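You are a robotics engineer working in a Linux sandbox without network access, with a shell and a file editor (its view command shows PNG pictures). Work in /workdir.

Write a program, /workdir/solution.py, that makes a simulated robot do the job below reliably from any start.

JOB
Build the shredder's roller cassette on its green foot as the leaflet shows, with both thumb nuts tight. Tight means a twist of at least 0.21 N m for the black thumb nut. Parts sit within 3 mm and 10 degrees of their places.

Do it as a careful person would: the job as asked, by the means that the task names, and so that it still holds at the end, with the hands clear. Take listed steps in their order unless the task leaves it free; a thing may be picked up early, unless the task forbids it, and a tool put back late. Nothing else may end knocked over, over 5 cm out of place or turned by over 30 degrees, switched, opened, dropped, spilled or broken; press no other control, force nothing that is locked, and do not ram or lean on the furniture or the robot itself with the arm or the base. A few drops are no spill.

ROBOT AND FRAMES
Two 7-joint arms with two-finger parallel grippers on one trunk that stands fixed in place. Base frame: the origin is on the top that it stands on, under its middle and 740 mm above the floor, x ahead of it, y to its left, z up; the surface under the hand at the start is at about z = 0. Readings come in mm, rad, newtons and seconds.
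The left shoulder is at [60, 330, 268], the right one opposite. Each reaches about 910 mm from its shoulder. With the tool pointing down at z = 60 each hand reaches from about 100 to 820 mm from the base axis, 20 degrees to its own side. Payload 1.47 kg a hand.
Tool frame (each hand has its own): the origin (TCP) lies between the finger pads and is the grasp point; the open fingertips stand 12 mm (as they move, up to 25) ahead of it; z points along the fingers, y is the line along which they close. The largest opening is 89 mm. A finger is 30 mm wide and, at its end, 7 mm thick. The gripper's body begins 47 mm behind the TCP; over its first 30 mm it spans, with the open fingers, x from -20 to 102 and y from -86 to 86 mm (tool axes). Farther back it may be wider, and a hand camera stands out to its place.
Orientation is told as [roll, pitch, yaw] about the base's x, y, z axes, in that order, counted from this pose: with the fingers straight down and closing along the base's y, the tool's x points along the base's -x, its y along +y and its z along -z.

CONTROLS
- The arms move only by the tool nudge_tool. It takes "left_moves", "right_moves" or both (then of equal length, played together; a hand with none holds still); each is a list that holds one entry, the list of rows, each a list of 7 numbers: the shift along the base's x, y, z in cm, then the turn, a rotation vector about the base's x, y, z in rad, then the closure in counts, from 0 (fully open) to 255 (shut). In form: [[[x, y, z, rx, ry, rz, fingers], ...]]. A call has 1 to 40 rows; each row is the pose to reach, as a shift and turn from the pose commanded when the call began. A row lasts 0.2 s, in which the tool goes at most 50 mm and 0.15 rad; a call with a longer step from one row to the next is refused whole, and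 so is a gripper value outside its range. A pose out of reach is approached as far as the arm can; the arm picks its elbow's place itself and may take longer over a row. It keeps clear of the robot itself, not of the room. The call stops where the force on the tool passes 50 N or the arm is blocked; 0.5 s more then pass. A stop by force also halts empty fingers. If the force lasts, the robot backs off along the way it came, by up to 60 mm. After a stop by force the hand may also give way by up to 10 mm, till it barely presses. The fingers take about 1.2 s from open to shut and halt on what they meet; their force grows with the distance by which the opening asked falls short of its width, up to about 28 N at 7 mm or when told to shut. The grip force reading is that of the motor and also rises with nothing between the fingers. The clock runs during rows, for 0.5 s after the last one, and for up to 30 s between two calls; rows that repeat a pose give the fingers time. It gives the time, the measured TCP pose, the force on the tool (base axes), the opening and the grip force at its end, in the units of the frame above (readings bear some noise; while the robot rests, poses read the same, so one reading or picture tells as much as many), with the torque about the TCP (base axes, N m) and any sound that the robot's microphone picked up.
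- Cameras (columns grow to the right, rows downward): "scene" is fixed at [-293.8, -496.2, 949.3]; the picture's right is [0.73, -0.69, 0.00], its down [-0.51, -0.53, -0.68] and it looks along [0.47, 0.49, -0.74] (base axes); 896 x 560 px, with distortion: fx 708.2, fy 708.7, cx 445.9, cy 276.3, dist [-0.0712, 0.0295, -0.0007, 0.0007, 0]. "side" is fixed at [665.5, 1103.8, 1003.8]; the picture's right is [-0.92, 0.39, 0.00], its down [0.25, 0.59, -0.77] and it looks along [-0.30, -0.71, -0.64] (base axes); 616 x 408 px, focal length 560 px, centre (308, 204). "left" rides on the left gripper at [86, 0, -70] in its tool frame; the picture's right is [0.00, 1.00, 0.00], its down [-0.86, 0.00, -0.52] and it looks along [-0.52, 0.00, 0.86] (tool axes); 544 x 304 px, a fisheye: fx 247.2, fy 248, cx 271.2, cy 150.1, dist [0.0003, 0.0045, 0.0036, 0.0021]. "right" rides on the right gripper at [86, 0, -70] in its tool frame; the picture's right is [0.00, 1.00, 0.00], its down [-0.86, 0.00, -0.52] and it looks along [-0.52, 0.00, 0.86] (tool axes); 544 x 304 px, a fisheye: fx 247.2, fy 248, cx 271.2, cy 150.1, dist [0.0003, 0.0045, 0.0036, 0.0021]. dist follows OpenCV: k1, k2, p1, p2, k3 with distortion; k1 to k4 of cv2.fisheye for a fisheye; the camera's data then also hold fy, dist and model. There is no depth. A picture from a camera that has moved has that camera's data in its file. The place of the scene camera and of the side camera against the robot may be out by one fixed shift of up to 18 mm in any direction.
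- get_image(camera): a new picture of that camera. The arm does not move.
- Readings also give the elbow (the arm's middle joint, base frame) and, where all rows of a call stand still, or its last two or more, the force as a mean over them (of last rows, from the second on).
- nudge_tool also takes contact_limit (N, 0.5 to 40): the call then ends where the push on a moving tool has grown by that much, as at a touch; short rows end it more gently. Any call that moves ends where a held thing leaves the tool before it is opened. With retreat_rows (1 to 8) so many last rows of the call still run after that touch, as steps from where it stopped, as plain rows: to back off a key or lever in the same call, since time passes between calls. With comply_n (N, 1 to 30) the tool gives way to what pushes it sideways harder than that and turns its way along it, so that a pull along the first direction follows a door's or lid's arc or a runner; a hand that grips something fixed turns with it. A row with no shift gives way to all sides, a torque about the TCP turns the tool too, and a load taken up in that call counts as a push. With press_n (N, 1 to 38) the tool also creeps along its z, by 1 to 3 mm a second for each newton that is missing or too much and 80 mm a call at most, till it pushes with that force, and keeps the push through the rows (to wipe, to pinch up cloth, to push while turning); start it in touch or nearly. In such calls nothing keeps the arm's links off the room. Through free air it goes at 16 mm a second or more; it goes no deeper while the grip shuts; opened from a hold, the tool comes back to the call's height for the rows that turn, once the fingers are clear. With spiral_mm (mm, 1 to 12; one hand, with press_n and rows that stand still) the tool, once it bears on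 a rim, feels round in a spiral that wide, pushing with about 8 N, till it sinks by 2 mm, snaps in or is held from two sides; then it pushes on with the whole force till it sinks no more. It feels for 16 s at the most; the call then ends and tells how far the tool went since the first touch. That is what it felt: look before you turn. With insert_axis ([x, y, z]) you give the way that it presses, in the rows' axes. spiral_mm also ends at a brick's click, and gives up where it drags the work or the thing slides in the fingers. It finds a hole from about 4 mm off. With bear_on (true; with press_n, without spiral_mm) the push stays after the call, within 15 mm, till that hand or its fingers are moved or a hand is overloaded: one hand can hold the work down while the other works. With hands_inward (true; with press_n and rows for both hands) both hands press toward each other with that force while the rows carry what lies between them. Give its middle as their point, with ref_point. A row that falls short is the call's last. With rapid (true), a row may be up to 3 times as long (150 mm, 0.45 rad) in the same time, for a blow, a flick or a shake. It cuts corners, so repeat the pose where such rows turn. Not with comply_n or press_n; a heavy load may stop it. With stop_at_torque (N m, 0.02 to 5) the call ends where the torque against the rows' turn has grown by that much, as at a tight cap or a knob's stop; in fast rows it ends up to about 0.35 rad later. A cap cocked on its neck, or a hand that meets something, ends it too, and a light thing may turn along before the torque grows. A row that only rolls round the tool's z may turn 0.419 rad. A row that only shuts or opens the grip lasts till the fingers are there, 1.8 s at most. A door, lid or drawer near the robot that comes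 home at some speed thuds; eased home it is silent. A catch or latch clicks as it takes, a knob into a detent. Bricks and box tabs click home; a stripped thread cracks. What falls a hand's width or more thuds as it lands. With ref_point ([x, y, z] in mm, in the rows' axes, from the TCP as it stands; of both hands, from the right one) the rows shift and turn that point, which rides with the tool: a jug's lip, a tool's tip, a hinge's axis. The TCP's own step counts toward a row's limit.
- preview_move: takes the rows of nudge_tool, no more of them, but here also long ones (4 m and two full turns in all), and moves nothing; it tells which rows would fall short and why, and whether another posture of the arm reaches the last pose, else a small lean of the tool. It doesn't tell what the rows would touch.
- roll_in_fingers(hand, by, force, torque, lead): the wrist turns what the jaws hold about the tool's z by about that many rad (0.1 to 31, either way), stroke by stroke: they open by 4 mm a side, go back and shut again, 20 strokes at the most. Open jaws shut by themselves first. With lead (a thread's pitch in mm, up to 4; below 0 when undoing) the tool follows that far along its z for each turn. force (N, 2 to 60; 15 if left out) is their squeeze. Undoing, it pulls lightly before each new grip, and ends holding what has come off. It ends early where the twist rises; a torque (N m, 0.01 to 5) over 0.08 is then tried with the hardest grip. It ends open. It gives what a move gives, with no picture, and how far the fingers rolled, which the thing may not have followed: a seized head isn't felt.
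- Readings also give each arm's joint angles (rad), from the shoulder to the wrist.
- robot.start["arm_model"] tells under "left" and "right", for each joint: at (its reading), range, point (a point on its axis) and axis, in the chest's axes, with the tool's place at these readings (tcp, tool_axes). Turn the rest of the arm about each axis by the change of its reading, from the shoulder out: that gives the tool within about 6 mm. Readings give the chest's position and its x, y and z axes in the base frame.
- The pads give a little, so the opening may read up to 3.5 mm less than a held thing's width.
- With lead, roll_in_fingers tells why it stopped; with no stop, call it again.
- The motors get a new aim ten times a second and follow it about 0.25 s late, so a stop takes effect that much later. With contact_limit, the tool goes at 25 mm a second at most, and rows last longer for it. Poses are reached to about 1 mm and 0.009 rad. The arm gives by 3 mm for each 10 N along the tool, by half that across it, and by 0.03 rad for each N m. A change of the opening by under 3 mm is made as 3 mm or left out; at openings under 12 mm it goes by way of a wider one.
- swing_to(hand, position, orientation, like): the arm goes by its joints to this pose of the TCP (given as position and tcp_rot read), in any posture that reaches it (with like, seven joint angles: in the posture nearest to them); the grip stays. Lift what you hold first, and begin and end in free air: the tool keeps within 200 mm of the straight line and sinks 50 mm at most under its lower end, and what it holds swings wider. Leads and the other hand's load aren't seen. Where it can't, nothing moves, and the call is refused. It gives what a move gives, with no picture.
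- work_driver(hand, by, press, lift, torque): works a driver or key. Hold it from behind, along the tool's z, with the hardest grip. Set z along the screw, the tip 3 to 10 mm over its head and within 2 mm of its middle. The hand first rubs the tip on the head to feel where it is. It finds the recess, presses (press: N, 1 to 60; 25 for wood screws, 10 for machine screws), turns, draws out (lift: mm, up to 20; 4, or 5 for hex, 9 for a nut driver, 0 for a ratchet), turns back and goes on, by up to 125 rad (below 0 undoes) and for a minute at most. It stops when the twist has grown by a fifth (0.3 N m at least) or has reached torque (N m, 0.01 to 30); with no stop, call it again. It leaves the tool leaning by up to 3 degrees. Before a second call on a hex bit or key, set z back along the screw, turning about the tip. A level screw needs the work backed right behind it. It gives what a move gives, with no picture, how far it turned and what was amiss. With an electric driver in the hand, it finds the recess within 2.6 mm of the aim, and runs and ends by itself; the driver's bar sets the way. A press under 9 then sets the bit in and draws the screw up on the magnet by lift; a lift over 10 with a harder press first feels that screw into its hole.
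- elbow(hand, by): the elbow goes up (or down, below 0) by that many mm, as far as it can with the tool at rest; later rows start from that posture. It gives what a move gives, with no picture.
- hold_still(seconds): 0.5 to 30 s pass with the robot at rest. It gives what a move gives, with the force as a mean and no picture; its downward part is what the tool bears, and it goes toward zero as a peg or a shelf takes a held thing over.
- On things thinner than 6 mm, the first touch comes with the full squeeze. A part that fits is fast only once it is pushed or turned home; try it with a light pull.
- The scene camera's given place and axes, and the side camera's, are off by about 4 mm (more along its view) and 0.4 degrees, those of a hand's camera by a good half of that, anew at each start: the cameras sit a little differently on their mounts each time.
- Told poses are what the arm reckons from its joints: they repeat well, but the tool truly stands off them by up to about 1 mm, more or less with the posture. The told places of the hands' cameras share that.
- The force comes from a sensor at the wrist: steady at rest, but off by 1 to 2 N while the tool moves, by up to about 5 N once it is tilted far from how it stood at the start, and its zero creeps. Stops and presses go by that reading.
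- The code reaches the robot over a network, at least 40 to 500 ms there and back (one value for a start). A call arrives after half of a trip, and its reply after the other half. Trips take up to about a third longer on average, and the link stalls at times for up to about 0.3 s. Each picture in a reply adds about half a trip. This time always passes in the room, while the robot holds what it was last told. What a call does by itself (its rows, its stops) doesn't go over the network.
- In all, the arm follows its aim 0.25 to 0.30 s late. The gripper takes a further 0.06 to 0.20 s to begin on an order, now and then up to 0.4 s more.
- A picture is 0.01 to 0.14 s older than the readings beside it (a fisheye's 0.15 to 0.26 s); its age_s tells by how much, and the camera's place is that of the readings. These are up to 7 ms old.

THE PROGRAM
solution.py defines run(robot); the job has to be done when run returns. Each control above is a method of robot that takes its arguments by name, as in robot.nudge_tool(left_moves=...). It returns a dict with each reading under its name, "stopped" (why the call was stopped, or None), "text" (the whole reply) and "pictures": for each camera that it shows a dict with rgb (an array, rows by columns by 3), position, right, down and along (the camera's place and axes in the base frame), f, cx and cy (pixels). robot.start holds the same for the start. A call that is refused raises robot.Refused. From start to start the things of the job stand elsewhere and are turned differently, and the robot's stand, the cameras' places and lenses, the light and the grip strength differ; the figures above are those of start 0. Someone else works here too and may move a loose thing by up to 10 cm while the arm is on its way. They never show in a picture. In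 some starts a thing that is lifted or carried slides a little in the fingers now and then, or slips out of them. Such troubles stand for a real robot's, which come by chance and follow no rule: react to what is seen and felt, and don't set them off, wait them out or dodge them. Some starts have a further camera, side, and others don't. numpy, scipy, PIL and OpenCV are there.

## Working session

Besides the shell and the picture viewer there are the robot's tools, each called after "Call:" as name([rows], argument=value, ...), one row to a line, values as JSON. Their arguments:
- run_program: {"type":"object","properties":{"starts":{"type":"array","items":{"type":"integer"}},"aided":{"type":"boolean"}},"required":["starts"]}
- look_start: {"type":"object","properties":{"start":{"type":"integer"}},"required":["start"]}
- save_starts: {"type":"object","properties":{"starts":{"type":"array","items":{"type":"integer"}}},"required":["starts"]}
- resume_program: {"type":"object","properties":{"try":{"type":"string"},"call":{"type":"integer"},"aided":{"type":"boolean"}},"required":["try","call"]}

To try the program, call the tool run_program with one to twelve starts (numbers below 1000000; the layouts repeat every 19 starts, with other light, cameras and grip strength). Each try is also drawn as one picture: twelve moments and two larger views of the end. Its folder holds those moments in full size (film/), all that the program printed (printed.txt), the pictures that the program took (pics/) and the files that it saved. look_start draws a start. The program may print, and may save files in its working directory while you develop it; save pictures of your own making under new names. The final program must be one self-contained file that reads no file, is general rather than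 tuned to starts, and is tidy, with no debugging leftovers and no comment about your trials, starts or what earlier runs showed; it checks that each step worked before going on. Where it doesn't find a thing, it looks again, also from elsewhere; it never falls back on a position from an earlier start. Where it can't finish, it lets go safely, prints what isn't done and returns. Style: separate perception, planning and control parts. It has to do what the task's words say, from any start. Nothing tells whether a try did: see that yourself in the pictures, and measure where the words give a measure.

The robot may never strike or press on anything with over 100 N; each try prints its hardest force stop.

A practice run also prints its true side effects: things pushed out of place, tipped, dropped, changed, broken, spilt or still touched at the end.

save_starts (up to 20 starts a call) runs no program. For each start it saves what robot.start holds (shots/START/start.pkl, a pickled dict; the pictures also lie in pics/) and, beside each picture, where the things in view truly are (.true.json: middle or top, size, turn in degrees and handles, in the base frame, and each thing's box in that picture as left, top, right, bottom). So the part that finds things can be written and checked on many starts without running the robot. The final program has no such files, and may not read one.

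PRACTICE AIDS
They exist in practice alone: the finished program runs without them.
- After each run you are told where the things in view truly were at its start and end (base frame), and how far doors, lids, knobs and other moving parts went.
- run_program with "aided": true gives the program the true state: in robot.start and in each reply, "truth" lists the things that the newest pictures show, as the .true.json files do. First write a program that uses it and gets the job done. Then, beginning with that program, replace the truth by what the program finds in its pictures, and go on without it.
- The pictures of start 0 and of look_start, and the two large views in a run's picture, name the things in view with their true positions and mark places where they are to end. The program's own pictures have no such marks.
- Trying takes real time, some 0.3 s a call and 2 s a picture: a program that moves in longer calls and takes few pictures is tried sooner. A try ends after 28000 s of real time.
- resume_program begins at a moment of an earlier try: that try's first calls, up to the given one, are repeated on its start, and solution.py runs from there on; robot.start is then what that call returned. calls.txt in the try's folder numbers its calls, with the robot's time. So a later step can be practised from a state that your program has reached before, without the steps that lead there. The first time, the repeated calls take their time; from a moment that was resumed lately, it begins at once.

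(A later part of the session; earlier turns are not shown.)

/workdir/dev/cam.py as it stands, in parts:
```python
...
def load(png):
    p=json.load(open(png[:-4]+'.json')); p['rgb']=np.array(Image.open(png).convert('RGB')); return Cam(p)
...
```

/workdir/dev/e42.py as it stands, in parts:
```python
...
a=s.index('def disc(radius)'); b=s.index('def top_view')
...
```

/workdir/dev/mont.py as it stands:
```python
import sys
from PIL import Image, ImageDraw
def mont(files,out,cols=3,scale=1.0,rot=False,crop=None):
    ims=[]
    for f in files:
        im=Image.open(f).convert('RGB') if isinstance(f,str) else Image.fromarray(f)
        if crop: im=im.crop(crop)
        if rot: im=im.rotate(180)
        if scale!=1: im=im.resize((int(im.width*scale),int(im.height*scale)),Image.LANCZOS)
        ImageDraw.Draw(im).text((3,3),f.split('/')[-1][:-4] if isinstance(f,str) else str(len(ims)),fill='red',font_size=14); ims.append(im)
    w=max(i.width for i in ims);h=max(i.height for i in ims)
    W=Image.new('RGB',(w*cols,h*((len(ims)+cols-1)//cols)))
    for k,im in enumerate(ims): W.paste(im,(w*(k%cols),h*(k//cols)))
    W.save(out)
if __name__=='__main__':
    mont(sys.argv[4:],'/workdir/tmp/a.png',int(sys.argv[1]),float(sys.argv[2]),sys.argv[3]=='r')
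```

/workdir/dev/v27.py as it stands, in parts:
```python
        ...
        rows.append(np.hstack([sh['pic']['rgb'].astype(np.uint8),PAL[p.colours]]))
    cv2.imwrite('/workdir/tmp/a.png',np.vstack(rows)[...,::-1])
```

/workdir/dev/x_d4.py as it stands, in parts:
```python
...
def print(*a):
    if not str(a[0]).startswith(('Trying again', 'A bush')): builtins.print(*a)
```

Call:
run_program(starts=[124,125,126,127,128,129,130,131,132,133,134,135])

```text
start 124: the program ran to its end; ended at 1324 s after 746 calls; force stops 0; side effects: none; picture: runs/070_start124/film.png
truly, at the start (base frame, mm): cream gear middle [151.0, 70.0, 6.0], turned 124.0 degrees; cream gear middle [229.0, 359.0, 6.0], turned 5.0 degrees; black gear cover middle [201.0, -104.0, 4.0], turned -119.0 degrees; ribbed steel ring middle [155.0, 205.0, 6.0], turned 115.0 degrees; blue spacer middle [219.0, -277.0, 6.0], turned 132.0 degrees; ribbed steel ring middle [338.0, 331.0, 6.0], turned -165.0 degrees; blue spacer middle [378.0, 248.0, 6.0], turned 159.0 degrees; ribbed steel ring middle [448.0, 239.0, 6.0], turned -72.0 degrees; blue spacer middle [235.0, -342.0, 6.0], turned -123.0 degrees; ribbed steel ring middle [301.0, 465.0, 6.0], turned -144.0 degrees; blue spacer middle [380.0, 83.0, 6.0], turned -116.0 degrees; ribbed steel ring middle [171.0, 528.0, 6.0], turned 152.0 degrees; blue spacer middle [327.0, -134.0, 6.0], turned -85.0 degrees; green end plate middle [410.0, -173.0, 5.0], turned 75.0 degrees; bronze bush middle [412.0, 148.0, 9.0], turned -176.0 degrees; bronze bush middle [474.0, 49.0, 9.0], turned 146.0 degrees
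truly, at the end (base frame, mm): cream gear middle [280.0, 172.0, 24.0], turned 149.0 degrees; cream gear middle [280.0, 128.0, 24.0], turned -19.0 degrees; black gear cover middle [280.0, 150.0, 35.0], turned -90.0 degrees; ribbed steel ring middle [80.0, 178.0, 6.0], turned 118.0 degrees; blue spacer middle [280.0, 172.0, 78.0], turned 115.0 degrees; ribbed steel ring middle [280.0, 128.0, 56.0], turned 159.0 degrees; blue spacer middle [280.0, 128.0, 67.0], turned 115.0 degrees; ribbed steel ring middle [280.0, 128.0, 78.0], turned -20.0 degrees; blue spacer middle [235.0, -342.0, 6.0], turned -123.0 degrees; ribbed steel ring middle [280.0, 172.0, 45.0], turned -150.0 degrees; blue spacer middle [280.0, 172.0, 56.0], turned -117.0 degrees; ribbed steel ring middle [280.0, 172.0, 67.0], turned 90.0 degrees; blue spacer middle [280.0, 128.0, 45.0], turned -88.0 degrees; green end plate middle [410.0, -173.0, 5.0], turned 75.0 degrees; bronze bush middle [412.0, 148.0, 9.0], turned -176.0 degrees; bronze bush middle [474.0, 49.0, 9.0], turned 146.0 degrees
Trying again, as the fingers missed the ring.
Trying again, as the fingers missed the ring.
Trying again, as the fingers missed the ring.
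Trying again, as the fingers missed the ring.
Trying again, as the fingers missed the ring.
Trying again, as the fingers missed the ring.
Trying again, as the fingers missed the ring.
Trying again, as the fingers missed the ring.
Trying again, as the fingers missed the ring.
Trying again, as the fingers missed the ring.
Not done, as the ring could not be seated. Still to be fitted: ring, spacer, end plate, bush, bush, thumb nut, thumb nut.

start 125: the program ran to its end; ended at 1271 s after 619 calls; force stops 0; side effects: none; picture: runs/070_start125/film.png
truly, at the start (base frame, mm): cream gear middle [271.0, -39.0, 6.0], turned 114.0 degrees; cream gear middle [135.0, -163.0, 6.0], turned 34.0 degrees; black gear cover middle [175.0, -514.0, 4.0], turned 28.0 degrees; ribbed steel ring middle [139.0, -5.0, 6.0], turned 100.0 degrees; blue spacer middle [487.0, -200.0, 6.0], turned -95.0 degrees; ribbed steel ring middle [457.0, -347.0, 6.0], turned -172.0 degrees; blue spacer middle [180.0, -266.0, 6.0], turned 87.0 degrees; ribbed steel ring middle [235.0, 66.0, 6.0], turned 78.0 degrees; blue spacer middle [337.0, -616.0, 6.0], turned -77.0 degrees; ribbed steel ring middle [367.0, 69.0, 6.0], turned -13.0 degrees; blue spacer middle [280.0, -677.0, 6.0], turned 103.0 degrees; ribbed steel ring middle [612.0, 40.0, 6.0], turned -172.0 degrees; blue spacer middle [167.0, -347.0, 6.0], turned 34.0 degrees; green end plate middle [459.0, -592.0, 5.0], turned -108.0 degrees; bronze bush middle [334.0, -505.0, 9.0], turned -150.0 degrees; bronze bush middle [442.0, -38.0, 9.0], turned 74.0 degrees
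truly, at the end (base frame, mm): cream gear middle [330.0, -228.0, 24.0], turned 151.0 degrees; cream gear middle [330.0, -272.0, 24.0], turned 40.0 degrees; black gear cover middle [330.0, -249.0, 35.0], turned 90.0 degrees; ribbed steel ring middle [330.0, -272.0, 78.0], turned -140.0 degrees; blue spacer middle [330.0, -272.0, 67.0], turned -80.0 degrees; ribbed steel ring middle [330.0, -272.0, 56.0], turned -140.0 degrees; blue spacer middle [330.0, -228.0, 78.0], turned 95.0 degrees; ribbed steel ring middle [330.0, -228.0, 67.0], turned 90.0 degrees; ribbed steel ring middle [330.0, -228.0, 45.0], turned -30.0 degrees; ribbed steel ring middle [330.0, -228.0, 89.0], turned -150.0 degrees; blue spacer middle [330.0, -271.0, 89.0], turned 47.0 degrees; green end plate middle [330.0, -250.0, 101.0], turned -90.0 degrees; bronze bush middle [330.0, -272.0, 106.0], turned -120.0 degrees; bronze bush middle [330.0, -228.0, 106.0], turned 74.0 degrees; black thumb nut middle [330.0, -325.0, 115.0], turned 132.0 degrees; black thumb nut middle [330.0, -175.0, 115.0], turned -70.0 degrees
Trying again, as the fingers did not get down to the spacer.
A thumb nut is tightened to 0.27 N m.
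A thumb nut is tightened to 0.30 N m.
The cassette is built and both thumb nuts are tight.

start 126: the program ran to its end; ended at 1393 s after 720 calls; force stops 0; side effects: none; picture: runs/070_start126/film.png
truly, at the start (base frame, mm): cream gear middle [498.0, 121.0, 6.0], turned -84.0 degrees; cream gear middle [251.0, 391.0, 6.0], turned 151.0 degrees; black gear cover middle [137.0, -132.0, 4.0], turned -103.0 degrees; ribbed steel ring middle [404.0, 423.0, 6.0], turned -82.0 degrees; blue spacer middle [227.0, -1.0, 6.0], turned 167.0 degrees; ribbed steel ring middle [94.0, 228.0, 6.0], turned 54.0 degrees; blue spacer middle [261.0, -257.0, 6.0], turned -159.0 degrees; ribbed steel ring middle [556.0, 410.0, 6.0], turned -81.0 degrees; blue spacer middle [368.0, -384.0, 6.0], turned -158.0 degrees; ribbed steel ring middle [234.0, 247.0, 6.0], turned 104.0 degrees; blue spacer middle [288.0, -314.0, 6.0], turned 138.0 degrees; ribbed steel ring middle [417.0, 270.0, 6.0], turned 125.0 degrees; blue spacer middle [401.0, -216.0, 6.0], turned 63.0 degrees; green end plate middle [457.0, -83.0, 5.0], turned 61.0 degrees; bronze bush middle [422.0, 102.0, 9.0], turned 30.0 degrees; bronze bush middle [302.0, -111.0, 9.0], turned 90.0 degrees
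truly, at the end (base frame, mm): cream gear middle [330.0, 28.0, 24.0], turned -20.0 degrees; cream gear middle [330.0, 72.0, 24.0], turned 150.0 degrees; black gear cover middle [330.0, 50.0, 35.0], turned -90.0 degrees; ribbed steel ring middle [330.0, 72.0, 67.0], turned -89.0 degrees; blue spacer middle [330.0, 28.0, 45.0], turned 165.0 degrees; ribbed steel ring middle [330.0, 72.0, 89.0], turned 150.0 degrees; blue spacer middle [330.0, 28.0, 89.0], turned -165.0 degrees; ribbed steel ring middle [330.0, 28.0, 56.0], turned -80.0 degrees; blue spacer middle [330.0, 28.0, 67.0], turned -143.0 degrees; ribbed steel ring middle [330.0, 28.0, 78.0], turned 100.0 degrees; blue spacer middle [330.0, 72.0, 78.0], turned 137.0 degrees; ribbed steel ring middle [330.0, 72.0, 45.0], turned 90.0 degrees; blue spacer middle [330.0, 72.0, 56.0], turned 78.0 degrees; green end plate middle [330.0, 50.0, 101.0], turned 90.0 degrees; bronze bush middle [330.0, 28.0, 106.0], turned 90.0 degrees; bronze bush middle [330.0, 72.0, 106.0], turned 58.0 degrees
Trying again, as the fingers missed the gear cover.
Trying again, as the right hand did not get where it was sent (stopped in row 5 (right hand): the held thing left the tool; the commanded pose is now the measured one).
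A thumb nut is tightened to 0.27 N m.
A thumb nut is tightened to 0.27 N m.
The cassette is built and both thumb nuts are tight.

start 127: the program ran to its end; ended at 1341 s after 634 calls; force stops 0; side effects: none; picture: runs/070_start127/film.png
truly, at the start (base frame, mm): cream gear middle [446.0, 66.0, 6.0], turned -172.0 degrees; cream gear middle [152.0, 454.0, 6.0], turned -161.0 degrees; black gear cover middle [111.0, -73.0, 4.0], turned 94.0 degrees; ribbed steel ring middle [304.0, 293.0, 6.0], turned -122.0 degrees; blue spacer middle [510.0, -372.0, 6.0], turned 26.0 degrees; ribbed steel ring middle [219.0, 150.0, 6.0], turned -20.0 degrees; blue spacer middle [324.0, -330.0, 6.0], turned -68.0 degrees; ribbed steel ring middle [230.0, 26.0, 6.0], turned 136.0 degrees; blue spacer middle [517.0, -184.0, 6.0], turned -60.0 degrees; ribbed steel ring middle [353.0, 538.0, 6.0], turned 81.0 degrees; blue spacer middle [433.0, 133.0, 6.0], turned 148.0 degrees; ribbed steel ring middle [517.0, 359.0, 6.0], turned -77.0 degrees; blue spacer middle [290.0, -128.0, 6.0], turned 86.0 degrees; green end plate middle [448.0, -187.0, 5.0], turned 86.0 degrees; bronze bush middle [278.0, 440.0, 9.0], turned -170.0 degrees; bronze bush middle [465.0, 210.0, 9.0], turned 54.0 degrees
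truly, at the end (base frame, mm): cream gear middle [330.0, 122.0, 24.0], turned -150.0 degrees; cream gear middle [330.0, 78.0, 24.0], turned 100.0 degrees; black gear cover middle [330.0, 100.0, 35.0], turned 90.0 degrees; ribbed steel ring middle [330.0, 78.0, 56.0], turned -140.0 degrees; ribbed steel ring middle [330.0, 78.0, 78.0], turned -18.0 degrees; blue spacer middle [330.0, 122.0, 56.0], turned -46.0 degrees; ribbed steel ring middle [330.0, 122.0, 67.0], turned 91.0 degrees; ribbed steel ring middle [330.0, 122.0, 45.0], turned 29.0 degrees; blue spacer middle [330.0, 78.0, 45.0], turned 148.0 degrees; ribbed steel ring middle [330.0, 122.0, 89.0], turned -91.0 degrees; blue spacer middle [330.0, 78.0, 67.0], turned 71.0 degrees; green end plate middle [330.0, 100.0, 101.0], turned 90.0 degrees; bronze bush middle [330.0, 78.0, 106.0], turned 144.0 degrees; bronze bush middle [330.0, 122.0, 106.0], turned 54.0 degrees; black thumb nut middle [330.0, 25.0, 115.0], turned -71.0 degrees; black thumb nut middle [330.0, 175.0, 115.0], turned 1.0 degrees
Trying again, as the fingers missed the gear.
Trying again, as the left hand did not get where it was sent (stopped in row 16 (left hand): the held thing left the tool; the commanded pose is now the measured one).
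A thumb nut is tightened to 0.30 N m.
A thumb nut is tightened to 0.30 N m.
The cassette is built and both thumb nuts are tight.

start 128: the program ran to its end; ended at 1487 s after 691 calls; force stops 0; side effects: none; picture: runs/070_start128/film.png
truly, at the start (base frame, mm): cream gear middle [135.0, 202.0, 6.0], turned -95.0 degrees; cream gear middle [369.0, 450.0, 6.0], turned -138.0 degrees; black gear cover middle [313.0, -76.0, 4.0], turned -79.0 degrees; ribbed steel ring middle [483.0, 284.0, 6.0], turned -80.0 degrees; blue spacer middle [110.0, 38.0, 6.0], turned -177.0 degrees; ribbed steel ring middle [315.0, 325.0, 6.0], turned 44.0 degrees; blue spacer middle [167.0, 93.0, 6.0], turned 24.0 degrees; ribbed steel ring middle [252.0, 419.0, 6.0], turned 160.0 degrees; blue spacer middle [358.0, -296.0, 6.0], turned -88.0 degrees; ribbed steel ring middle [475.0, 550.0, 6.0], turned -144.0 degrees; blue spacer middle [134.0, -146.0, 6.0], turned 4.0 degrees; ribbed steel ring middle [484.0, 463.0, 6.0], turned -3.0 degrees; blue spacer middle [229.0, -246.0, 6.0], turned -173.0 degrees; green end plate middle [561.0, -140.0, 5.0], turned 24.0 degrees; bronze bush middle [249.0, 151.0, 9.0], turned 146.0 degrees; bronze bush middle [498.0, 375.0, 9.0], turned -12.0 degrees
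truly, at the end (base frame, mm): cream gear middle [330.0, 128.0, 24.0], turned -77.0 degrees; cream gear middle [330.0, 172.0, 24.0], turned 149.0 degrees; black gear cover middle [330.0, 150.0, 35.0], turned -90.0 degrees; ribbed steel ring middle [330.0, 128.0, 78.0], turned -20.0 degrees; blue spacer middle [330.0, 128.0, 89.0], turned -157.0 degrees; ribbed steel ring middle [330.0, 172.0, 67.0], turned 29.0 degrees; blue spacer middle [330.0, 128.0, 45.0], turned 27.0 degrees; ribbed steel ring middle [330.0, 172.0, 89.0], turned 148.0 degrees; blue spacer middle [330.0, 173.0, 56.0], turned -88.0 degrees; ribbed steel ring middle [330.0, 172.0, 45.0], turned -150.0 degrees; blue spacer middle [329.0, 128.0, 67.0], turned -3.0 degrees; ribbed steel ring middle [330.0, 128.0, 56.0], turned -19.0 degrees; blue spacer middle [330.0, 172.0, 78.0], turned -179.0 degrees; green end plate middle [330.0, 150.0, 101.0], turned 90.0 degrees; bronze bush middle [330.0, 128.0, 106.0], turned -138.0 degrees; bronze bush middle [330.0, 172.0, 106.0], turned -133.0 degrees
A thumb nut is tightened to 0.30 N m.
Trying again, as the left hand did not get where it was sent (stopped in row 6 (left hand): the held thing left the tool; the commanded pose is now the measured one).
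A thumb nut is tightened to 0.30 N m.
The cassette is built and both thumb nuts are tight.

start 129: the program ran to its end; ended at 1345 s after 659 calls; force stops 0; side effects: none; picture: runs/070_start129/film.png
truly, at the start (base frame, mm): cream gear middle [278.0, -32.0, 6.0], turned 127.0 degrees; cream gear middle [222.0, 248.0, 6.0], turned 2.0 degrees; black gear cover middle [280.0, -162.0, 4.0], turned 13.0 degrees; ribbed steel ring middle [335.0, 538.0, 6.0], turned -18.0 degrees; blue spacer middle [492.0, -250.0, 6.0], turned -61.0 degrees; ribbed steel ring middle [197.0, 401.0, 6.0], turned 41.0 degrees; blue spacer middle [484.0, 70.0, 6.0], turned -6.0 degrees; ribbed steel ring middle [353.0, 395.0, 6.0], turned 113.0 degrees; blue spacer middle [216.0, 158.0, 6.0], turned -75.0 degrees; ribbed steel ring middle [471.0, 607.0, 6.0], turned -28.0 degrees; blue spacer middle [435.0, -71.0, 6.0], turned 84.0 degrees; ribbed steel ring middle [483.0, 413.0, 6.0], turned -108.0 degrees; blue spacer middle [496.0, -144.0, 6.0], turned -73.0 degrees; green end plate middle [400.0, 57.0, 5.0], turned 89.0 degrees; bronze bush middle [407.0, 304.0, 9.0], turned 96.0 degrees; bronze bush middle [417.0, 222.0, 9.0], turned 139.0 degrees
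truly, at the end (base frame, mm): cream gear middle [330.0, 172.0, 24.0], turned 150.0 degrees; cream gear middle [330.0, 128.0, 24.0], turned -20.0 degrees; black gear cover middle [330.0, 150.0, 35.0], turned 90.0 degrees; ribbed steel ring middle [330.0, 128.0, 78.0], turned -78.0 degrees; blue spacer middle [331.0, 128.0, 67.0], turned -60.0 degrees; ribbed steel ring middle [330.0, 172.0, 89.0], turned -92.0 degrees; blue spacer middle [331.0, 128.0, 89.0], turned 73.0 degrees; ribbed steel ring middle [330.0, 172.0, 45.0], turned 89.0 degrees; blue spacer middle [330.0, 172.0, 56.0], turned -77.0 degrees; ribbed steel ring middle [330.0, 128.0, 56.0], turned -79.0 degrees; blue spacer middle [330.0, 128.0, 45.0], turned 66.0 degrees; ribbed steel ring middle [330.0, 172.0, 67.0], turned -88.0 degrees; blue spacer middle [330.0, 172.0, 78.0], turned -74.0 degrees; green end plate middle [330.0, 150.0, 101.0], turned 90.0 degrees; bronze bush middle [330.0, 172.0, 106.0], turned 95.0 degrees; bronze bush middle [330.0, 128.0, 106.0], turned 64.0 degrees
Trying again, as the left hand did not get where it was sent (stopped in row 19 (left hand): the held thing left the tool; the commanded pose is now the measured one).
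Trying again, as the left hand did not get where it was sent (stopped in row 16 (left hand): the held thing left the tool; the commanded pose is now the measured one).
A thumb nut is tightened to 0.27 N m.
A thumb nut is tightened to 0.30 N m.
The cassette is built and both thumb nuts are tight.

start 130: the program ran to its end; ended at 1236 s after 584 calls; force stops 0; side effects: none; picture: runs/070_start130/film.png
truly, at the start (base frame, mm): cream gear middle [137.0, 34.0, 6.0], turned 174.0 degrees; cream gear middle [168.0, 350.0, 6.0], turned 36.0 degrees; black gear cover middle [196.0, -297.0, 4.0], turned -73.0 degrees; ribbed steel ring middle [116.0, 476.0, 6.0], turned -121.0 degrees; blue spacer middle [452.0, -80.0, 6.0], turned -21.0 degrees; ribbed steel ring middle [322.0, 281.0, 6.0], turned 173.0 degrees; blue spacer middle [383.0, -93.0, 6.0], turned -23.0 degrees; ribbed steel ring middle [486.0, 418.0, 6.0], turned 166.0 degrees; blue spacer middle [244.0, -80.0, 6.0], turned 174.0 degrees; ribbed steel ring middle [307.0, 423.0, 6.0], turned 68.0 degrees; blue spacer middle [215.0, -142.0, 6.0], turned 17.0 degrees; ribbed steel ring middle [85.0, 168.0, 6.0], turned -34.0 degrees; blue spacer middle [374.0, -34.0, 6.0], turned 125.0 degrees; green end plate middle [417.0, -290.0, 5.0], turned 132.0 degrees; bronze bush middle [401.0, 145.0, 9.0], turned 77.0 degrees; bronze bush middle [356.0, 535.0, 9.0], turned -117.0 degrees
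truly, at the end (base frame, mm): cream gear middle [280.0, 122.0, 24.0], turned 30.0 degrees; cream gear middle [280.0, 78.0, 24.0], turned 40.0 degrees; black gear cover middle [280.0, 100.0, 35.0], turned 90.0 degrees; ribbed steel ring middle [280.0, 78.0, 78.0], turned 159.0 degrees; blue spacer middle [280.0, 78.0, 67.0], turned 25.0 degrees; ribbed steel ring middle [280.0, 78.0, 56.0], turned 161.0 degrees; blue spacer middle [280.0, 122.0, 56.0], turned -23.0 degrees; ribbed steel ring middle [280.0, 122.0, 67.0], turned 90.0 degrees; blue spacer middle [280.0, 78.0, 89.0], turned 159.0 degrees; ribbed steel ring middle [280.0, 122.0, 45.0], turned 30.0 degrees; blue spacer middle [280.0, 122.0, 78.0], turned 17.0 degrees; ribbed steel ring middle [280.0, 122.0, 89.0], turned -31.0 degrees; blue spacer middle [280.0, 78.0, 45.0], turned 122.0 degrees; green end plate middle [280.0, 100.0, 101.0], turned -90.0 degrees; bronze bush middle [280.0, 122.0, 106.0], turned 77.0 degrees; bronze bush middle [280.0, 78.0, 106.0], turned -163.0 degrees
A thumb nut is tightened to 0.30 N m.
A thumb nut is tightened to 0.27 N m.
The cassette is built and both thumb nuts are tight.

start 131: the program ran to its end; ended at 1469 s after 747 calls; force stops 0; side effects: none; picture: runs/070_start131/film.png
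truly, at the start (base frame, mm): cream gear middle [445.0, 67.0, 6.0], turned -82.0 degrees; cream gear middle [379.0, 489.0, 6.0], turned 95.0 degrees; black gear cover middle [132.0, -93.0, 4.0], turned -119.0 degrees; ribbed steel ring middle [191.0, 224.0, 6.0], turned -161.0 degrees; blue spacer middle [404.0, 0.0, 6.0], turned 164.0 degrees; ribbed steel ring middle [186.0, 465.0, 6.0], turned 26.0 degrees; blue spacer middle [239.0, 84.0, 6.0], turned -148.0 degrees; ribbed steel ring middle [456.0, 386.0, 6.0], turned 163.0 degrees; blue spacer middle [385.0, -321.0, 6.0], turned -170.0 degrees; ribbed steel ring middle [279.0, 439.0, 6.0], turned 47.0 degrees; blue spacer middle [263.0, -141.0, 6.0], turned 74.0 degrees; ribbed steel ring middle [246.0, 342.0, 6.0], turned -73.0 degrees; blue spacer middle [374.0, -241.0, 6.0], turned -131.0 degrees; green end plate middle [504.0, -220.0, 5.0], turned -119.0 degrees; bronze bush middle [362.0, 311.0, 9.0], turned -61.0 degrees; bronze bush middle [443.0, 453.0, 9.0], turned -135.0 degrees
truly, at the end (base frame, mm): cream gear middle [330.0, 128.0, 24.0], turned -19.0 degrees; cream gear middle [330.0, 172.0, 24.0], turned 30.0 degrees; black gear cover middle [330.0, 150.0, 35.0], turned -90.0 degrees; ribbed steel ring middle [330.0, 172.0, 89.0], turned 149.0 degrees; ribbed steel ring middle [330.0, 128.0, 78.0], turned -20.0 degrees; blue spacer middle [330.0, 172.0, 56.0], turned -147.0 degrees; ribbed steel ring middle [330.0, 128.0, 56.0], turned 161.0 degrees; blue spacer middle [330.0, 128.0, 89.0], turned -136.0 degrees; ribbed steel ring middle [330.0, 172.0, 45.0], turned 30.0 degrees; blue spacer middle [330.0, 128.0, 67.0], turned 74.0 degrees; ribbed steel ring middle [330.0, 172.0,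 67.0], turned -90.0 degrees; blue spacer middle [330.0, 173.0, 78.0], turned -141.0 degrees; green end plate middle [330.0, 150.0, 101.0], turned -90.0 degrees; bronze bush middle [330.0, 128.0, 106.0], turned 18.0 degrees; bronze bush middle [330.0, 172.0, 106.0], turned -135.0 degrees; black thumb nut middle [330.0, 225.0, 115.0], turned 145.0 degrees
Trying again, as the right hand did not get where it was sent (stopped in row 6 (right hand): the held thing left the tool; the commanded pose is now the measured one).
Trying again, as the left hand did not get where it was sent (stopped in row 7 (left hand): the held thing left the tool; the commanded pose is now the measured one).
A thumb nut is tightened to 0.25 N m.
A thumb nut is tightened to 0.30 N m.
The cassette is built and both thumb nuts are tight.

start 132: the program ran to its end; ended at 1476 s after 685 calls; force stops 0; side effects: none; picture: runs/070_start132/film.png
truly, at the start (base frame, mm): cream gear middle [435.0, 305.0, 6.0], turned 82.0 degrees; cream gear middle [201.0, 81.0, 6.0], turned 2.0 degrees; black gear cover middle [283.0, -321.0, 4.0], turned -95.0 degrees; ribbed steel ring middle [170.0, 392.0, 6.0], turned 114.0 degrees; blue spacer middle [518.0, 25.0, 6.0], turned -73.0 degrees; ribbed steel ring middle [348.0, 267.0, 6.0], turned 150.0 degrees; blue spacer middle [270.0, -186.0, 6.0], turned 139.0 degrees; ribbed steel ring middle [417.0, 68.0, 6.0], turned -91.0 degrees; blue spacer middle [247.0, -122.0, 6.0], turned 154.0 degrees; ribbed steel ring middle [552.0, 405.0, 6.0], turned -66.0 degrees; blue spacer middle [175.0, -159.0, 6.0], turned 5.0 degrees; ribbed steel ring middle [252.0, 233.0, 6.0], turned -114.0 degrees; blue spacer middle [409.0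, -376.0, 6.0], turned -74.0 degrees; green end plate middle [437.0, -204.0, 5.0], turned 106.0 degrees; bronze bush middle [320.0, 426.0, 9.0], turned 170.0 degrees; bronze bush middle [517.0, -57.0, 9.0], turned -18.0 degrees
truly, at the end (base frame, mm): cream gear middle [330.0, 28.0, 24.0], turned 100.0 degrees; black gear cover middle [330.0, 50.0, 35.0], turned -90.0 degrees; blue spacer middle [330.0, 28.0, 89.0], turned -3.0 degrees; ribbed steel ring middle [330.0, 72.0, 67.0], turned 90.0 degrees; blue spacer middle [330.0, 28.0, 45.0], turned 139.0 degrees; ribbed steel ring middle [330.0, 72.0, 45.0], turned -29.0 degrees; blue spacer middle [329.0, 29.0, 67.0], turned 154.0 degrees; ribbed steel ring middle [330.0, 28.0, 56.0], turned -140.0 degrees; blue spacer middle [330.0, 72.0, 78.0], turned -42.0 degrees; ribbed steel ring middle [330.0, 28.0, 78.0], turned -79.0 degrees; blue spacer middle [330.0, 72.0, 56.0], turned -59.0 degrees; green end plate middle [330.0, 50.0, 101.0], turned 90.0 degrees; bronze bush middle [330.0, 28.0, 106.0], turned -24.0 degrees; bronze bush middle [330.0, 72.0, 106.0], turned -37.0 degrees; black thumb nut middle [330.0, 125.0, 115.0], turned 113.0 degrees; black thumb nut middle [330.0, -25.0, 115.0], turned -67.0 degrees
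Trying again, as the bush is no longer where it was.
A thumb nut is tightened to 0.30 N m.
A thumb nut is tightened to 0.30 N m.
The cassette is built and both thumb nuts are tight.

start 133: the program ran to its end; ended at 1409 s after 708 calls; force stops 0; side effects: none; picture: runs/070_start133/film.png
truly, at the start (base frame, mm): cream gear middle [85.0, 229.0, 6.0], turned -28.0 degrees; cream gear middle [221.0, 192.0, 6.0], turned 31.0 degrees; black gear cover middle [328.0, -205.0, 4.0], turned 63.0 degrees; ribbed steel ring middle [348.0, 259.0, 6.0], turned 106.0 degrees; blue spacer middle [406.0, -399.0, 6.0], turned 70.0 degrees; ribbed steel ring middle [490.0, 148.0, 6.0], turned -27.0 degrees; blue spacer middle [209.0, 62.0, 6.0], turned 166.0 degrees; ribbed steel ring middle [386.0, 449.0, 6.0], turned 128.0 degrees; blue spacer middle [498.0, -25.0, 6.0], turned 37.0 degrees; ribbed steel ring middle [318.0, 161.0, 6.0], turned 164.0 degrees; blue spacer middle [395.0, -346.0, 6.0], turned -3.0 degrees; ribbed steel ring middle [590.0, 297.0, 6.0], turned -157.0 degrees; blue spacer middle [184.0, -322.0, 6.0], turned -58.0 degrees; green end plate middle [555.0, -322.0, 5.0], turned -67.0 degrees; bronze bush middle [248.0, 8.0, 9.0], turned 155.0 degrees; bronze bush middle [503.0, 242.0, 9.0], turned 34.0 degrees
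truly, at the end (base frame, mm): cream gear middle [330.0, -22.0, 24.0], turned 40.0 degrees; cream gear middle [330.0, 22.0, 24.0], turned 150.0 degrees; black gear cover middle [330.0, 0.0, 35.0], turned 90.0 degrees; ribbed steel ring middle [330.0, 22.0, 45.0], turned 90.0 degrees; blue spacer middle [330.0, -22.0, 67.0], turned 90.0 degrees; ribbed steel ring middle [330.0, -22.0, 78.0], turned 41.0 degrees; blue spacer middle [330.0, -22.0, 45.0], turned 164.0 degrees; ribbed steel ring middle [330.0, -22.0, 56.0], turned 100.0 degrees; ribbed steel ring middle [330.0, 22.0, 67.0], turned 148.0 degrees; blue spacer middle [330.0, 22.0, 56.0], turned -14.0 degrees; ribbed steel ring middle [330.0, 22.0, 89.0], turned 30.0 degrees; blue spacer middle [330.0, -21.0, 89.0], turned -45.0 degrees; green end plate middle [330.0, 0.0, 101.0], turned -90.0 degrees; bronze bush middle [330.0, -22.0, 106.0], turned -131.0 degrees; bronze bush middle [330.0, 22.0, 106.0], turned 34.0 degrees; black thumb nut middle [330.0, 75.0, 115.0], turned -60.0 degrees
Trying again, as the left hand did not get where it was sent (stopped in row 25 (left hand): the held thing left the tool; the commanded pose is now the measured one).
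Trying again, as the fingers missed the spacer.
A thumb nut is tightened to 0.30 N m.
A thumb nut is tightened to 0.25 N m.
The cassette is built and both thumb nuts are tight.

start 134: the program ran to its end; ended at 1248 s after 657 calls; force stops 0; side effects: none; picture: runs/070_start134/film.png
truly, at the start (base frame, mm): cream gear middle [376.0, 214.0, 6.0], turned 78.0 degrees; cream gear middle [242.0, 281.0, 6.0], turned -6.0 degrees; black gear cover middle [361.0, -234.0, 4.0], turned 51.0 degrees; ribbed steel ring middle [339.0, 303.0, 6.0], turned 16.0 degrees; blue spacer middle [508.0, -23.0, 6.0], turned 115.0 degrees; ribbed steel ring middle [415.0, 55.0, 6.0], turned -178.0 degrees; blue spacer middle [287.0, -94.0, 6.0], turned 172.0 degrees; ribbed steel ring middle [266.0, 394.0, 6.0], turned -53.0 degrees; blue spacer middle [384.0, -73.0, 6.0], turned -112.0 degrees; ribbed steel ring middle [214.0, 158.0, 6.0], turned 73.0 degrees; blue spacer middle [495.0, -206.0, 6.0], turned -100.0 degrees; ribbed steel ring middle [428.0, 306.0, 6.0], turned 82.0 degrees; blue spacer middle [229.0, -161.0, 6.0], turned -25.0 degrees; green end plate middle [304.0, -457.0, 5.0], turned 105.0 degrees; bronze bush middle [447.0, 469.0, 9.0], turned 170.0 degrees; bronze bush middle [232.0, 64.0, 9.0], turned -48.0 degrees
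truly, at the end (base frame, mm): cream gear middle [330.0, 72.0, 24.0], turned 88.0 degrees; cream gear middle [330.0, 28.0, 24.0], turned -17.0 degrees; black gear cover middle [330.0, 50.0, 35.0], turned 90.0 degrees; ribbed steel ring middle [330.0, 28.0, 56.0], turned -20.0 degrees; blue spacer middle [330.0, 28.0, 89.0], turned 92.0 degrees; ribbed steel ring middle [330.0, 72.0, 45.0], turned -89.0 degrees; blue spacer middle [330.0, 72.0, 56.0], turned -159.0 degrees; ribbed steel ring middle [330.0, 72.0, 89.0], turned -88.0 degrees; blue spacer middle [330.0, 28.0, 67.0], turned -157.0 degrees; ribbed steel ring middle [330.0, 28.0, 78.0], turned 100.0 degrees; blue spacer middle [330.0, 72.0, 78.0], turned -101.0 degrees; ribbed steel ring middle [330.0, 72.0, 67.0], turned 90.0 degrees; green end plate middle [330.0, 50.0, 101.0], turned 90.0 degrees; bronze bush middle [330.0, 72.0, 106.0], turned 139.0 degrees; bronze bush middle [330.0, 28.0, 106.0], turned 13.0 degrees; black thumb nut middle [330.0, -25.0, 115.0], turned 138.0 degrees
Trying again, as the left hand did not get where it was sent (stopped in row 13 (left hand): the held thing left the tool; the commanded pose is now the measured one).
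Trying again, as the fingers missed the ring.
A thumb nut is tightened to 0.30 N m.
A thumb nut is tightened to 0.30 N m.
The cassette is built and both thumb nuts are tight.

start 135: the program ran to its end; ended at 1451 s after 619 calls; force stops 0; side effects: none; picture: runs/070_start135/film.png
truly, at the start (base frame, mm): cream gear middle [215.0, 315.0, 6.0], turned 169.0 degrees; cream gear middle [192.0, 532.0, 6.0], turned -143.0 degrees; black gear cover middle [120.0, -93.0, 4.0], turned -91.0 degrees; ribbed steel ring middle [104.0, 484.0, 6.0], turned 30.0 degrees; blue spacer middle [228.0, -161.0, 6.0], turned -35.0 degrees; ribbed steel ring middle [348.0, 302.0, 6.0], turned 157.0 degrees; blue spacer middle [399.0, 64.0, 6.0], turned 70.0 degrees; ribbed steel ring middle [401.0, 499.0, 6.0], turned -55.0 degrees; blue spacer middle [233.0, -352.0, 6.0], turned 145.0 degrees; ribbed steel ring middle [394.0, 412.0, 6.0], turned 90.0 degrees; blue spacer middle [276.0, -106.0, 6.0], turned 168.0 degrees; ribbed steel ring middle [197.0, 161.0, 6.0], turned 45.0 degrees; blue spacer middle [510.0, -163.0, 6.0], turned -90.0 degrees; green end plate middle [377.0, -162.0, 5.0], turned -87.0 degrees; bronze bush middle [248.0, -19.0, 9.0], turned 105.0 degrees; bronze bush middle [203.0, -13.0, 9.0], turned 71.0 degrees
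truly, at the end (base frame, mm): cream gear middle [280.0, 78.0, 24.0], turned 162.0 degrees; cream gear middle [280.0, 122.0, 24.0], turned 150.0 degrees; black gear cover middle [280.0, 100.0, 35.0], turned -90.0 degrees; ribbed steel ring middle [280.0, 122.0, 89.0], turned -90.0 degrees; blue spacer middle [280.0, 122.0, 56.0], turned -24.0 degrees; ribbed steel ring middle [280.0, 122.0, 67.0], turned 149.0 degrees; blue spacer middle [279.0, 78.0, 45.0], turned 73.0 degrees; ribbed steel ring middle [280.0, 78.0, 56.0], turned -81.0 degrees; ribbed steel ring middle [280.0, 122.0, 45.0], turned 90.0 degrees; blue spacer middle [280.0, 78.0, 67.0], turned -163.0 degrees; ribbed steel ring middle [280.0, 78.0, 78.0], turned 100.0 degrees; blue spacer middle [280.0, 122.0, 78.0], turned 75.0 degrees; green end plate middle [280.0, 100.0, 101.0], turned -90.0 degrees; bronze bush middle [280.0, 78.0, 106.0], turned 87.0 degrees; bronze bush middle [280.0, 122.0, 106.0], turned -48.0 degrees; black thumb nut middle [280.0, 175.0, 115.0], turned 147.0 degrees
A thumb nut is tightened to 0.30 N m.
A thumb nut is tightened to 0.30 N m.
The cassette is built and both thumb nuts are tight.
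```

View /workdir/runs/070_start124/film.png

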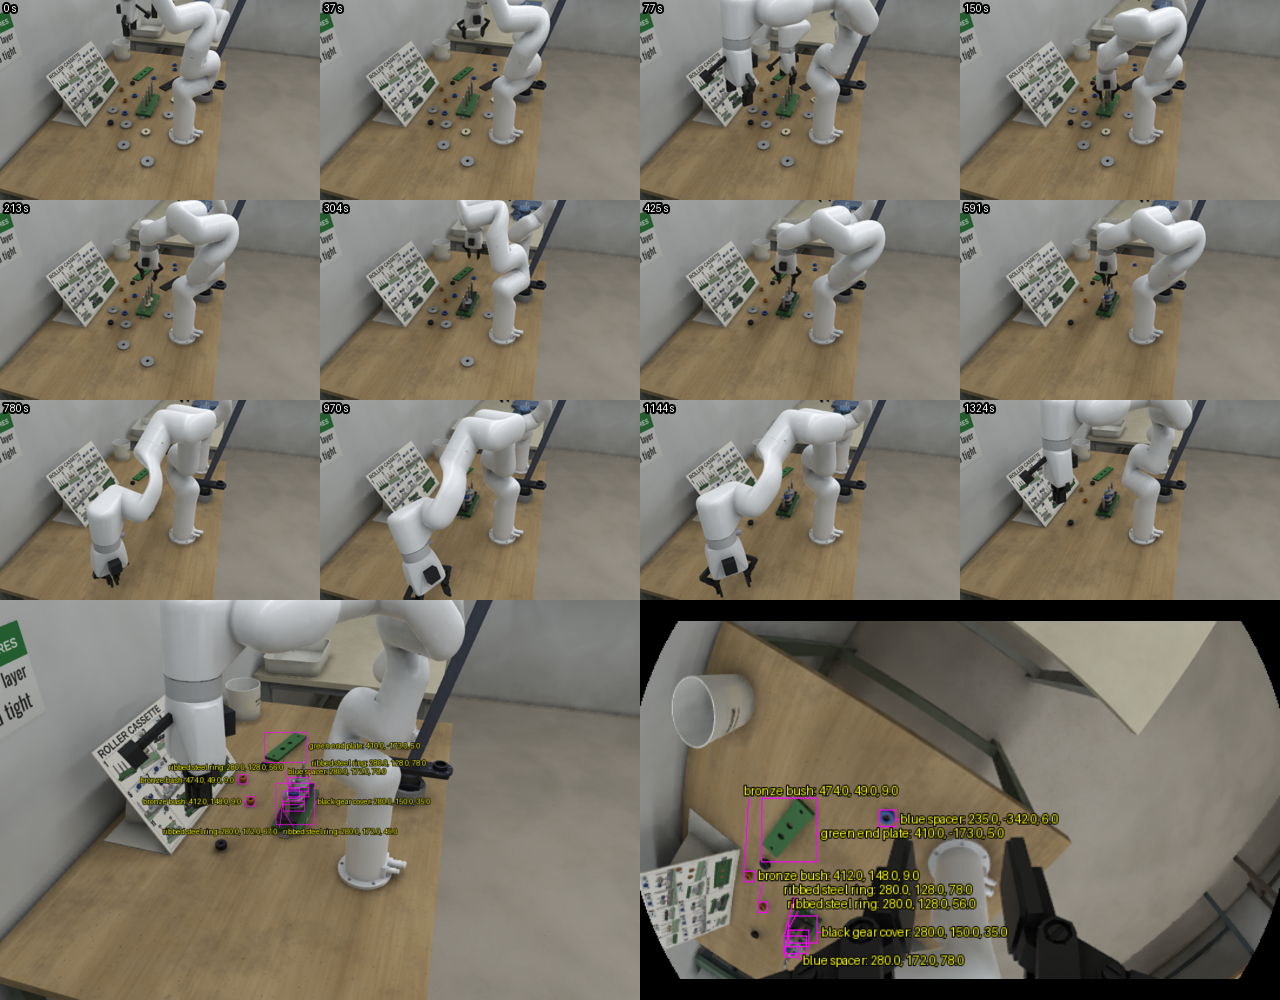

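```bash
cd /workdir && ls runs/070_start124 && ls runs/070_start124/pics | wc -l && wc -l runs/070_start124/calls.txt && head -5 runs/070_start124/calls.txt | cut -c1-250
```

```text
calls.txt
film
film.png
pics
printed.txt
solution.py
304
746 runs/070_start124/calls.txt
1 0.4 s preview_move
2 7.2 s nudge_tool
3 7.5 s preview_move
4 13.1 s nudge_tool
5 13.1 s get_image
```

```bash
cd /workdir && ls runs/070_start124/pics | sed -n '1,4p;150,175p' | tr '\n' ' '; echo; cat runs/070_start124/pics/$(ls runs/070_start124/pics | grep json | sed -n 80p) | cut -c1-700; echo; python3 - <<'E'
import json,glob,numpy as np
for f in sorted(glob.glob('/workdir/runs/070_start124/pics/*.json'))[60:]:
    d=json.load(open(f)); print(f.split('/')[-1][:-5], np.round(d['position']).astype(int).tolist(), end=' | ')
E
```

```text
000_left.json 000_left.png 000_right.json 000_right.png 398_left.png 402_left.json 402_left.png 406_left.json 406_left.png 409_left.json 409_left.png 412_left.json 412_left.png 417_left.json 417_left.png 422_left.json 422_left.png 425_left.json 425_left.png 428_left.json 428_left.png 431_left.json 431_left.png 435_left.json 435_left.png 438_left.json 438_left.png 442_left.json 442_left.png 445_left.json 
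{"position": [451.3, 434.9, 452.1], "right": [0.2603, -0.9655, 0.0042], "down": [-0.9603, -0.2593, -0.103], "along": [0.1005, 0.0228, -0.9947], "f": 247.2, "cx": 271.2, "cy": 150.1, "fy": 248.0, "dist": [0.0003, 0.0045, 0.0036, 0.0021], "model": "fisheye", "age_s": 0.231}

338_right [278, 258, 246] | 347_left [144, 69, 111] | 356_left [280, 86, 244] | 359_left [201, 136, 245] | 363_left [285, 86, 244] | 366_left [361, 149, 246] | 370_left [329, 241, 245] | 373_left [233, 5, 338] | 376_left [320, 70, 338] | 380_left [17, 143, 245] | 383_left [23, 105, 245] | 387_left [199, 121, 245] | 391_left [280, 64, 245] | 394_left [360, 121, 245] | 398_left [333, 217, 245] | 402_left [380, 179, 245] | 406_left [453, 186, 245] | 409_left [443, 353, 245] | 412_left [440, 192, 453] | 417_left [451, 435, 452] | 422_left [321, 641, 453] | 425_left [355, 681, 423] | 428_left [502, 449, 424] | 431_left [490, 173, 423] | 435_left [323, -45, 423] | 438_left [294, -2, 453] | 442_left [378, 168, 245] | 445_left [453, 173, 245] | 449_left [448, 340, 244] | 453_left [402, -34, 245] | 456_left [480, -43, 245] | 459_left [589, -70, 245] | 464_left [277, 656, 246] | 468_left [341, 752, 245] | 473_left [185, 758, 246] | 488_left [296, 765, 339] | 492_left [156, 816, 338] | 498_left [272, 698, 245] | 502_left [251, 750, 245] | 505_left [113, 748, 246] | 508_left [441, 192, 452] | 511_left [452, 435, 453] | 514_left [321, 641, 452] | 517_left [354, 681, 424] | 520_left [502, 449, 423] | 523_left [490, 174, 424] | 527_left [323, -44, 423] | 531_left [292, -2, 453] | 535_left [361, 129, 245] | 539_left [456, 152, 245] | 542_left [459, 319, 244] | 546_left [529, 396, 245] | 550_left [589, 461, 245] | 554_left [515, 534, 245] | 560_left [304, 676, 246] | 564_left [346, 751, 245] | 568_left [189, 759, 245]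 | 586_left [278, 808, 339] | 590_left [118, 782, 338] | 594_left [276, 744, 245] | 598_left [270, 795, 245] | 602_left [88, 761, 245] | 617_left [232, 814, 338] | 621_left [80, 774, 339] | 626_left [261, 731, 245] | 630_left [255, 815, 245] | 634_left [50, 751, 246] | 649_left [334, 801, 338] | 653_left [168, 792, 339] | 658_left [299, 744, 246] | 662_left [257, 811, 244] | 666_left [178, 780, 245] | 684_left [252, 878, 339] | 688_left [76, 770, 338] | 692_left [303, 761, 245] | 696_left [260, 829, 245] | 700_left [183, 798, 246] | 715_left [276, 739, 338] | 718_left [147, 784, 338] | 721_left [495, 668, 245] | 725_left [529, 745, 245] | 729_left [319, 787, 245] | 745_left [394, 780, 338] | 749_left [247, 858, 338] | 754_left [295, 745, 245] | 758_left [286, 805, 245] | 762_left [198, 803, 246] | 778_left [364, 860, 338] | 782_left [164, 789, 338] | 786_left [294, 756, 245] | 789_left [290, 808, 245] | 792_left [174, 791, 245] | 
```

```bash
cd /workdir && cat dev/dbg.py dev/lib.py dev/harness.py | cut -c1-220
```

```text
from lib import *
import re
loadsrc(globals(),'9')
class Run:
    def __init__(s,name):
        s.dir=f'/workdir/runs/{name}'; s.d=pickle.load(open(s.dir+'/shots.pkl','rb')); s.log=open(s.dir+'/log.txt').read().split('\n')
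        class R: pass
        r=R(); r.start=s.d['start']; s.job=Job(r); s.arms={a.side:a for a in s.job.arms}
        for l in s.log:
            if l.startswith('gauge'):
                v=list(map(float,re.findall(r'-?\d+\.?\d*',l))); a=s.arms[l.split()[1]]; a.foot=np.array([v[0],v[1],0,deg(v[2]),0,0]); a.mount=np.array(v[3:9])
    def pic(s,i):
        sh=s.d['shots'][i]; a=s.arms[sh['side']]; a.link.reading=sh['reading']; return a,a.picture(sh['pic']),sh
def overlay(p,sets,centre,half=75,z=4,cols=((255,0,0),(0,255,255),(255,255,0))):
    c=np.clip(np.round(centre).astype(int),half,[544-half,304-half]); im=cv2.resize(np.clip(p.smooth,0,255).astype(np.uint8)[c[1]-half:c[1]+half,c[0]-half:c[0]+half],None,fx=z,fy=z,interpolation=cv2.INTER_CUBIC)
    for P,col in zip(sets,cols):
        for q in P-c+half: cv2.circle(im,(int(((q[0]+.5)*z-.5)*16),int(((q[1]+.5)*z-.5)*16)),18,col,-1,cv2.LINE_AA,4)
    return im
def model_px(p,kind,place): return p.project(put(visible(partial(part_edges,kind),p,place),place)[0])
def replay(name,upto):
    """the bench as it was after picture upto-1"""
    r=Run(name); b=r.job.bench; b.note_foot(r.arms['left'].foot)
    for i in range(upto):
        a,p,sh=r.pic(i); b.note_wood(p); b.note_parts(p)
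        if i==22:
            for q in b.loose: q.certain=q.sightings>1
    return r,b
import sys,glob,pickle,os,time
sys.path.insert(0,'/workdir/dev')
import numpy as np, cv2
from mont import mont
from cam import truth
def source(upto='9'):
    return ''.join(open(f).read() for f in sorted(glob.glob('/workdir/src/*.py')) if os.path.basename(f)[0]<=upto)
def loadsrc(g,upto='9'):
    for f in sorted(glob.glob('/workdir/src/*.py')):
        if os.path.basename(f)[0]<=upto: exec(compile(open(f).read(),f,'exec'),g)
np.set_printoptions(precision=2, suppress=True, linewidth=200)
def note(*a): print(*[f'{x:.2f}' if isinstance(x,(float,np.floating)) else x for x in a])


# ------------------------------------------------------------------ development only
import pickle, time as _time, traceback
np.set_printoptions(precision=2, suppress=True, linewidth=200)
_LOG = []
def note(*a):
    _LOG.append(' '.join(f'{x:.2f}' if isinstance(x, (float, np.floating)) else str(x) for x in a))
    with open('log.txt', 'a') as f: f.write(_LOG[-1] + '\n')
class _Spy:
    def __init__(s, r):
        s.r = r; s.start = r.start; s.Refused = r.Refused; s.last = r.start; s.shots = []; s.n = 0; s.calls = []
    def __getattr__(s, name):
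        def call(**k):
            s.n += 1
            out = getattr(s.r, name)(**k)
            if name == 'get_image':
                c = k['camera']
                s.shots.append(dict(side=c, pic=out['pictures'][c], reading={a: b for a, b in s.last.items() if a.startswith(c + '_') or a == 'time'}, truth=out.get('truth')))
                note('    pic', len(s.shots) - 1, c, 'call', s.n)
                if out.get('truth') and c + '_position' in s.last:
                    p = np.array(s.last[c + '_position'])
                    near = sorted((t for t in out['truth'] if np.hypot(*(p[:2] - t['centre'][:2])) < 16), key=lambda t: -t['centre'][2])[:1]
                    for t in near: note('    truth', t['name'], t['centre'], t['yaw'], t['tilt'], 'tcp', p)
            elif name == 'preview_move':
                if 'would fall short' in out['text']: note('    preview', out['text'][:260].replace('\n', ' '))
            else:
                s.last = out
                s.calls.append({a: b for a, b in out.items() if a not in ('pictures', 'truth', 'text')})
                if out['stopped']: note('    stop', s.n, out['stopped'])
                for l in out['text'].split('\n'):
                    if 'sound' in l or 'heard' in l: note('    sound', s.n, l[:100])
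            return out
        return call
_run = run
def run(robot):
    spy = _Spy(robot); t0 = _time.time(); c0 = _time.process_time()
    global print
    _print = print
    def print(*a): _print(*a); note('PRINT', *a)
    try: _run(spy)
    except Exception: print(traceback.format_exc()[-1200:])
    finally:
        print('sim %.0f s, real %.0f s, cpu %.0f s, %d calls, %d pics' % (spy.last['time'], _time.time() - t0, _time.process_time() - c0, spy.n, len(spy.shots)))
        pickle.dump(dict(shots=spy.shots, start=robot.start, calls=spy.calls), open('shots.pkl', 'wb'))
```

```bash
cd /workdir/dev && python3 - <<'E'
from lib import *
d='/workdir/runs/070_start124/pics/'
ims=[]
for n in (347,373,376,380,383,387,391,394,398,402,422,464,468,473,488,498):
    im=cv2.imread(d+f'{n:03d}_left.png')[...,::-1].copy(); cv2.putText(im,str(n),(5,20),0,0.7,(255,255,0),2); ims.append(im)
mont(ims,'/workdir/tmp/a.png',4,0.7)
E
sed -n 325,470p ../runs/070_start124/calls.txt | awk '{printf "%s:%s:%s ", $1,$2,substr($4,1,3)}'
```

```text
325:598.5:elb 326:598.6:get 327:598.8:pre 328:603.1:nud 329:603.2:get 330:603.9:pre 331:605.7:nud 332:605.8:get 333:606.8:pre 334:613.0:nud 335:613.9:elb 336:614.0:get 337:614.3:pre 338:615.7:nud 339:615.7:get 340:616.0:pre 341:618.4:nud 342:619.6:elb 343:619.6:get 344:619.7:pre 345:622.9:nud 346:623.0:get 347:623.1:pre 348:626.3:nud 349:626.3:get 350:626.4:pre 351:629.6:nud 352:630.8:elb 353:630.8:get 354:631.2:pre 355:637.2:nud 356:638.1:elb 357:638.1:get 358:638.2:pre 359:641.4:nud 360:642.3:elb 361:642.4:get 362:642.5:pre 363:649.1:nud 364:649.1:get 365:650.5:pre 366:654.4:nud 367:654.5:get 368:655.0:pre 369:657.4:nud 370:658.4:elb 371:658.4:get 372:659.9:elb 373:660.0:pre 374:662.4:nud 375:663.4:elb 376:663.4:get 377:663.7:pre 378:665.9:nud 379:666.0:get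 380:666.6:pre 381:669.0:nud 382:669.0:get 383:669.7:pre 384:672.1:nud 385:672.1:get 386:672.7:pre 387:675.1:nud 388:676.2:elb 389:676.3:get 390:677.0:pre 391:679.2:nud 392:679.2:get 393:680.2:pre 394:683.6:nud 395:684.5:elb 396:684.6:get 397:684.7:pre 398:687.9:nud 399:687.9:get 400:688.1:pre 401:694.7:nud 402:694.7:get 403:696.3:pre 404:704.9:nud 405:706.5:nud 406:706.5:get 407:706.6:pre 408:709.8:nud 409:709.9:get 410:710.0:pre 411:713.1:nud 412:713.2:get 413:714.5:pre 414:723.1:nud 415:723.9:nud 416:724.8:elb 417:724.9:get 418:725.0:pre 419:728.1:nud 420:729.0:elb 421:729.1:get 422:729.2:pre 423:736.6:nud 424:737.5:elb 425:737.5:get 426:742.4:elb 427:742.5:pre 428:748.3:nud 429:753.5:nud 430:754.9:nud 431:757.5:nud 432:759.3:nud 433:760.5:nud 434:760.5:pre 435:762.3:nud 436:763.2:elb 437:763.4:pre 438:766.8:nud 439:768.0:elb 440:768.1:get 441:768.5:pre 442:770.2:nud 443:771.4:elb 444:771.5:get 445:773.1:elb 446:773.2:pre 447:779.6:nud 448:780.5:elb 449:780.6:get 450:780.7:pre 451:783.9:nud 452:784.8:elb 453:784.8:get 454:785.0:pre 455:791.5:nud 456:791.7:get 457:794.2:pre 458:800.4:nud 459:800.5:get 460:801.0:pre 461:803.4:nud 462:803.4:get 463:803.9:pre 464:806.3:nud 465:806.4:get 466:806.6:pre 467:808.8:nud 468:808.9:get 469:809.5:pre 470:811.9:nud 
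```

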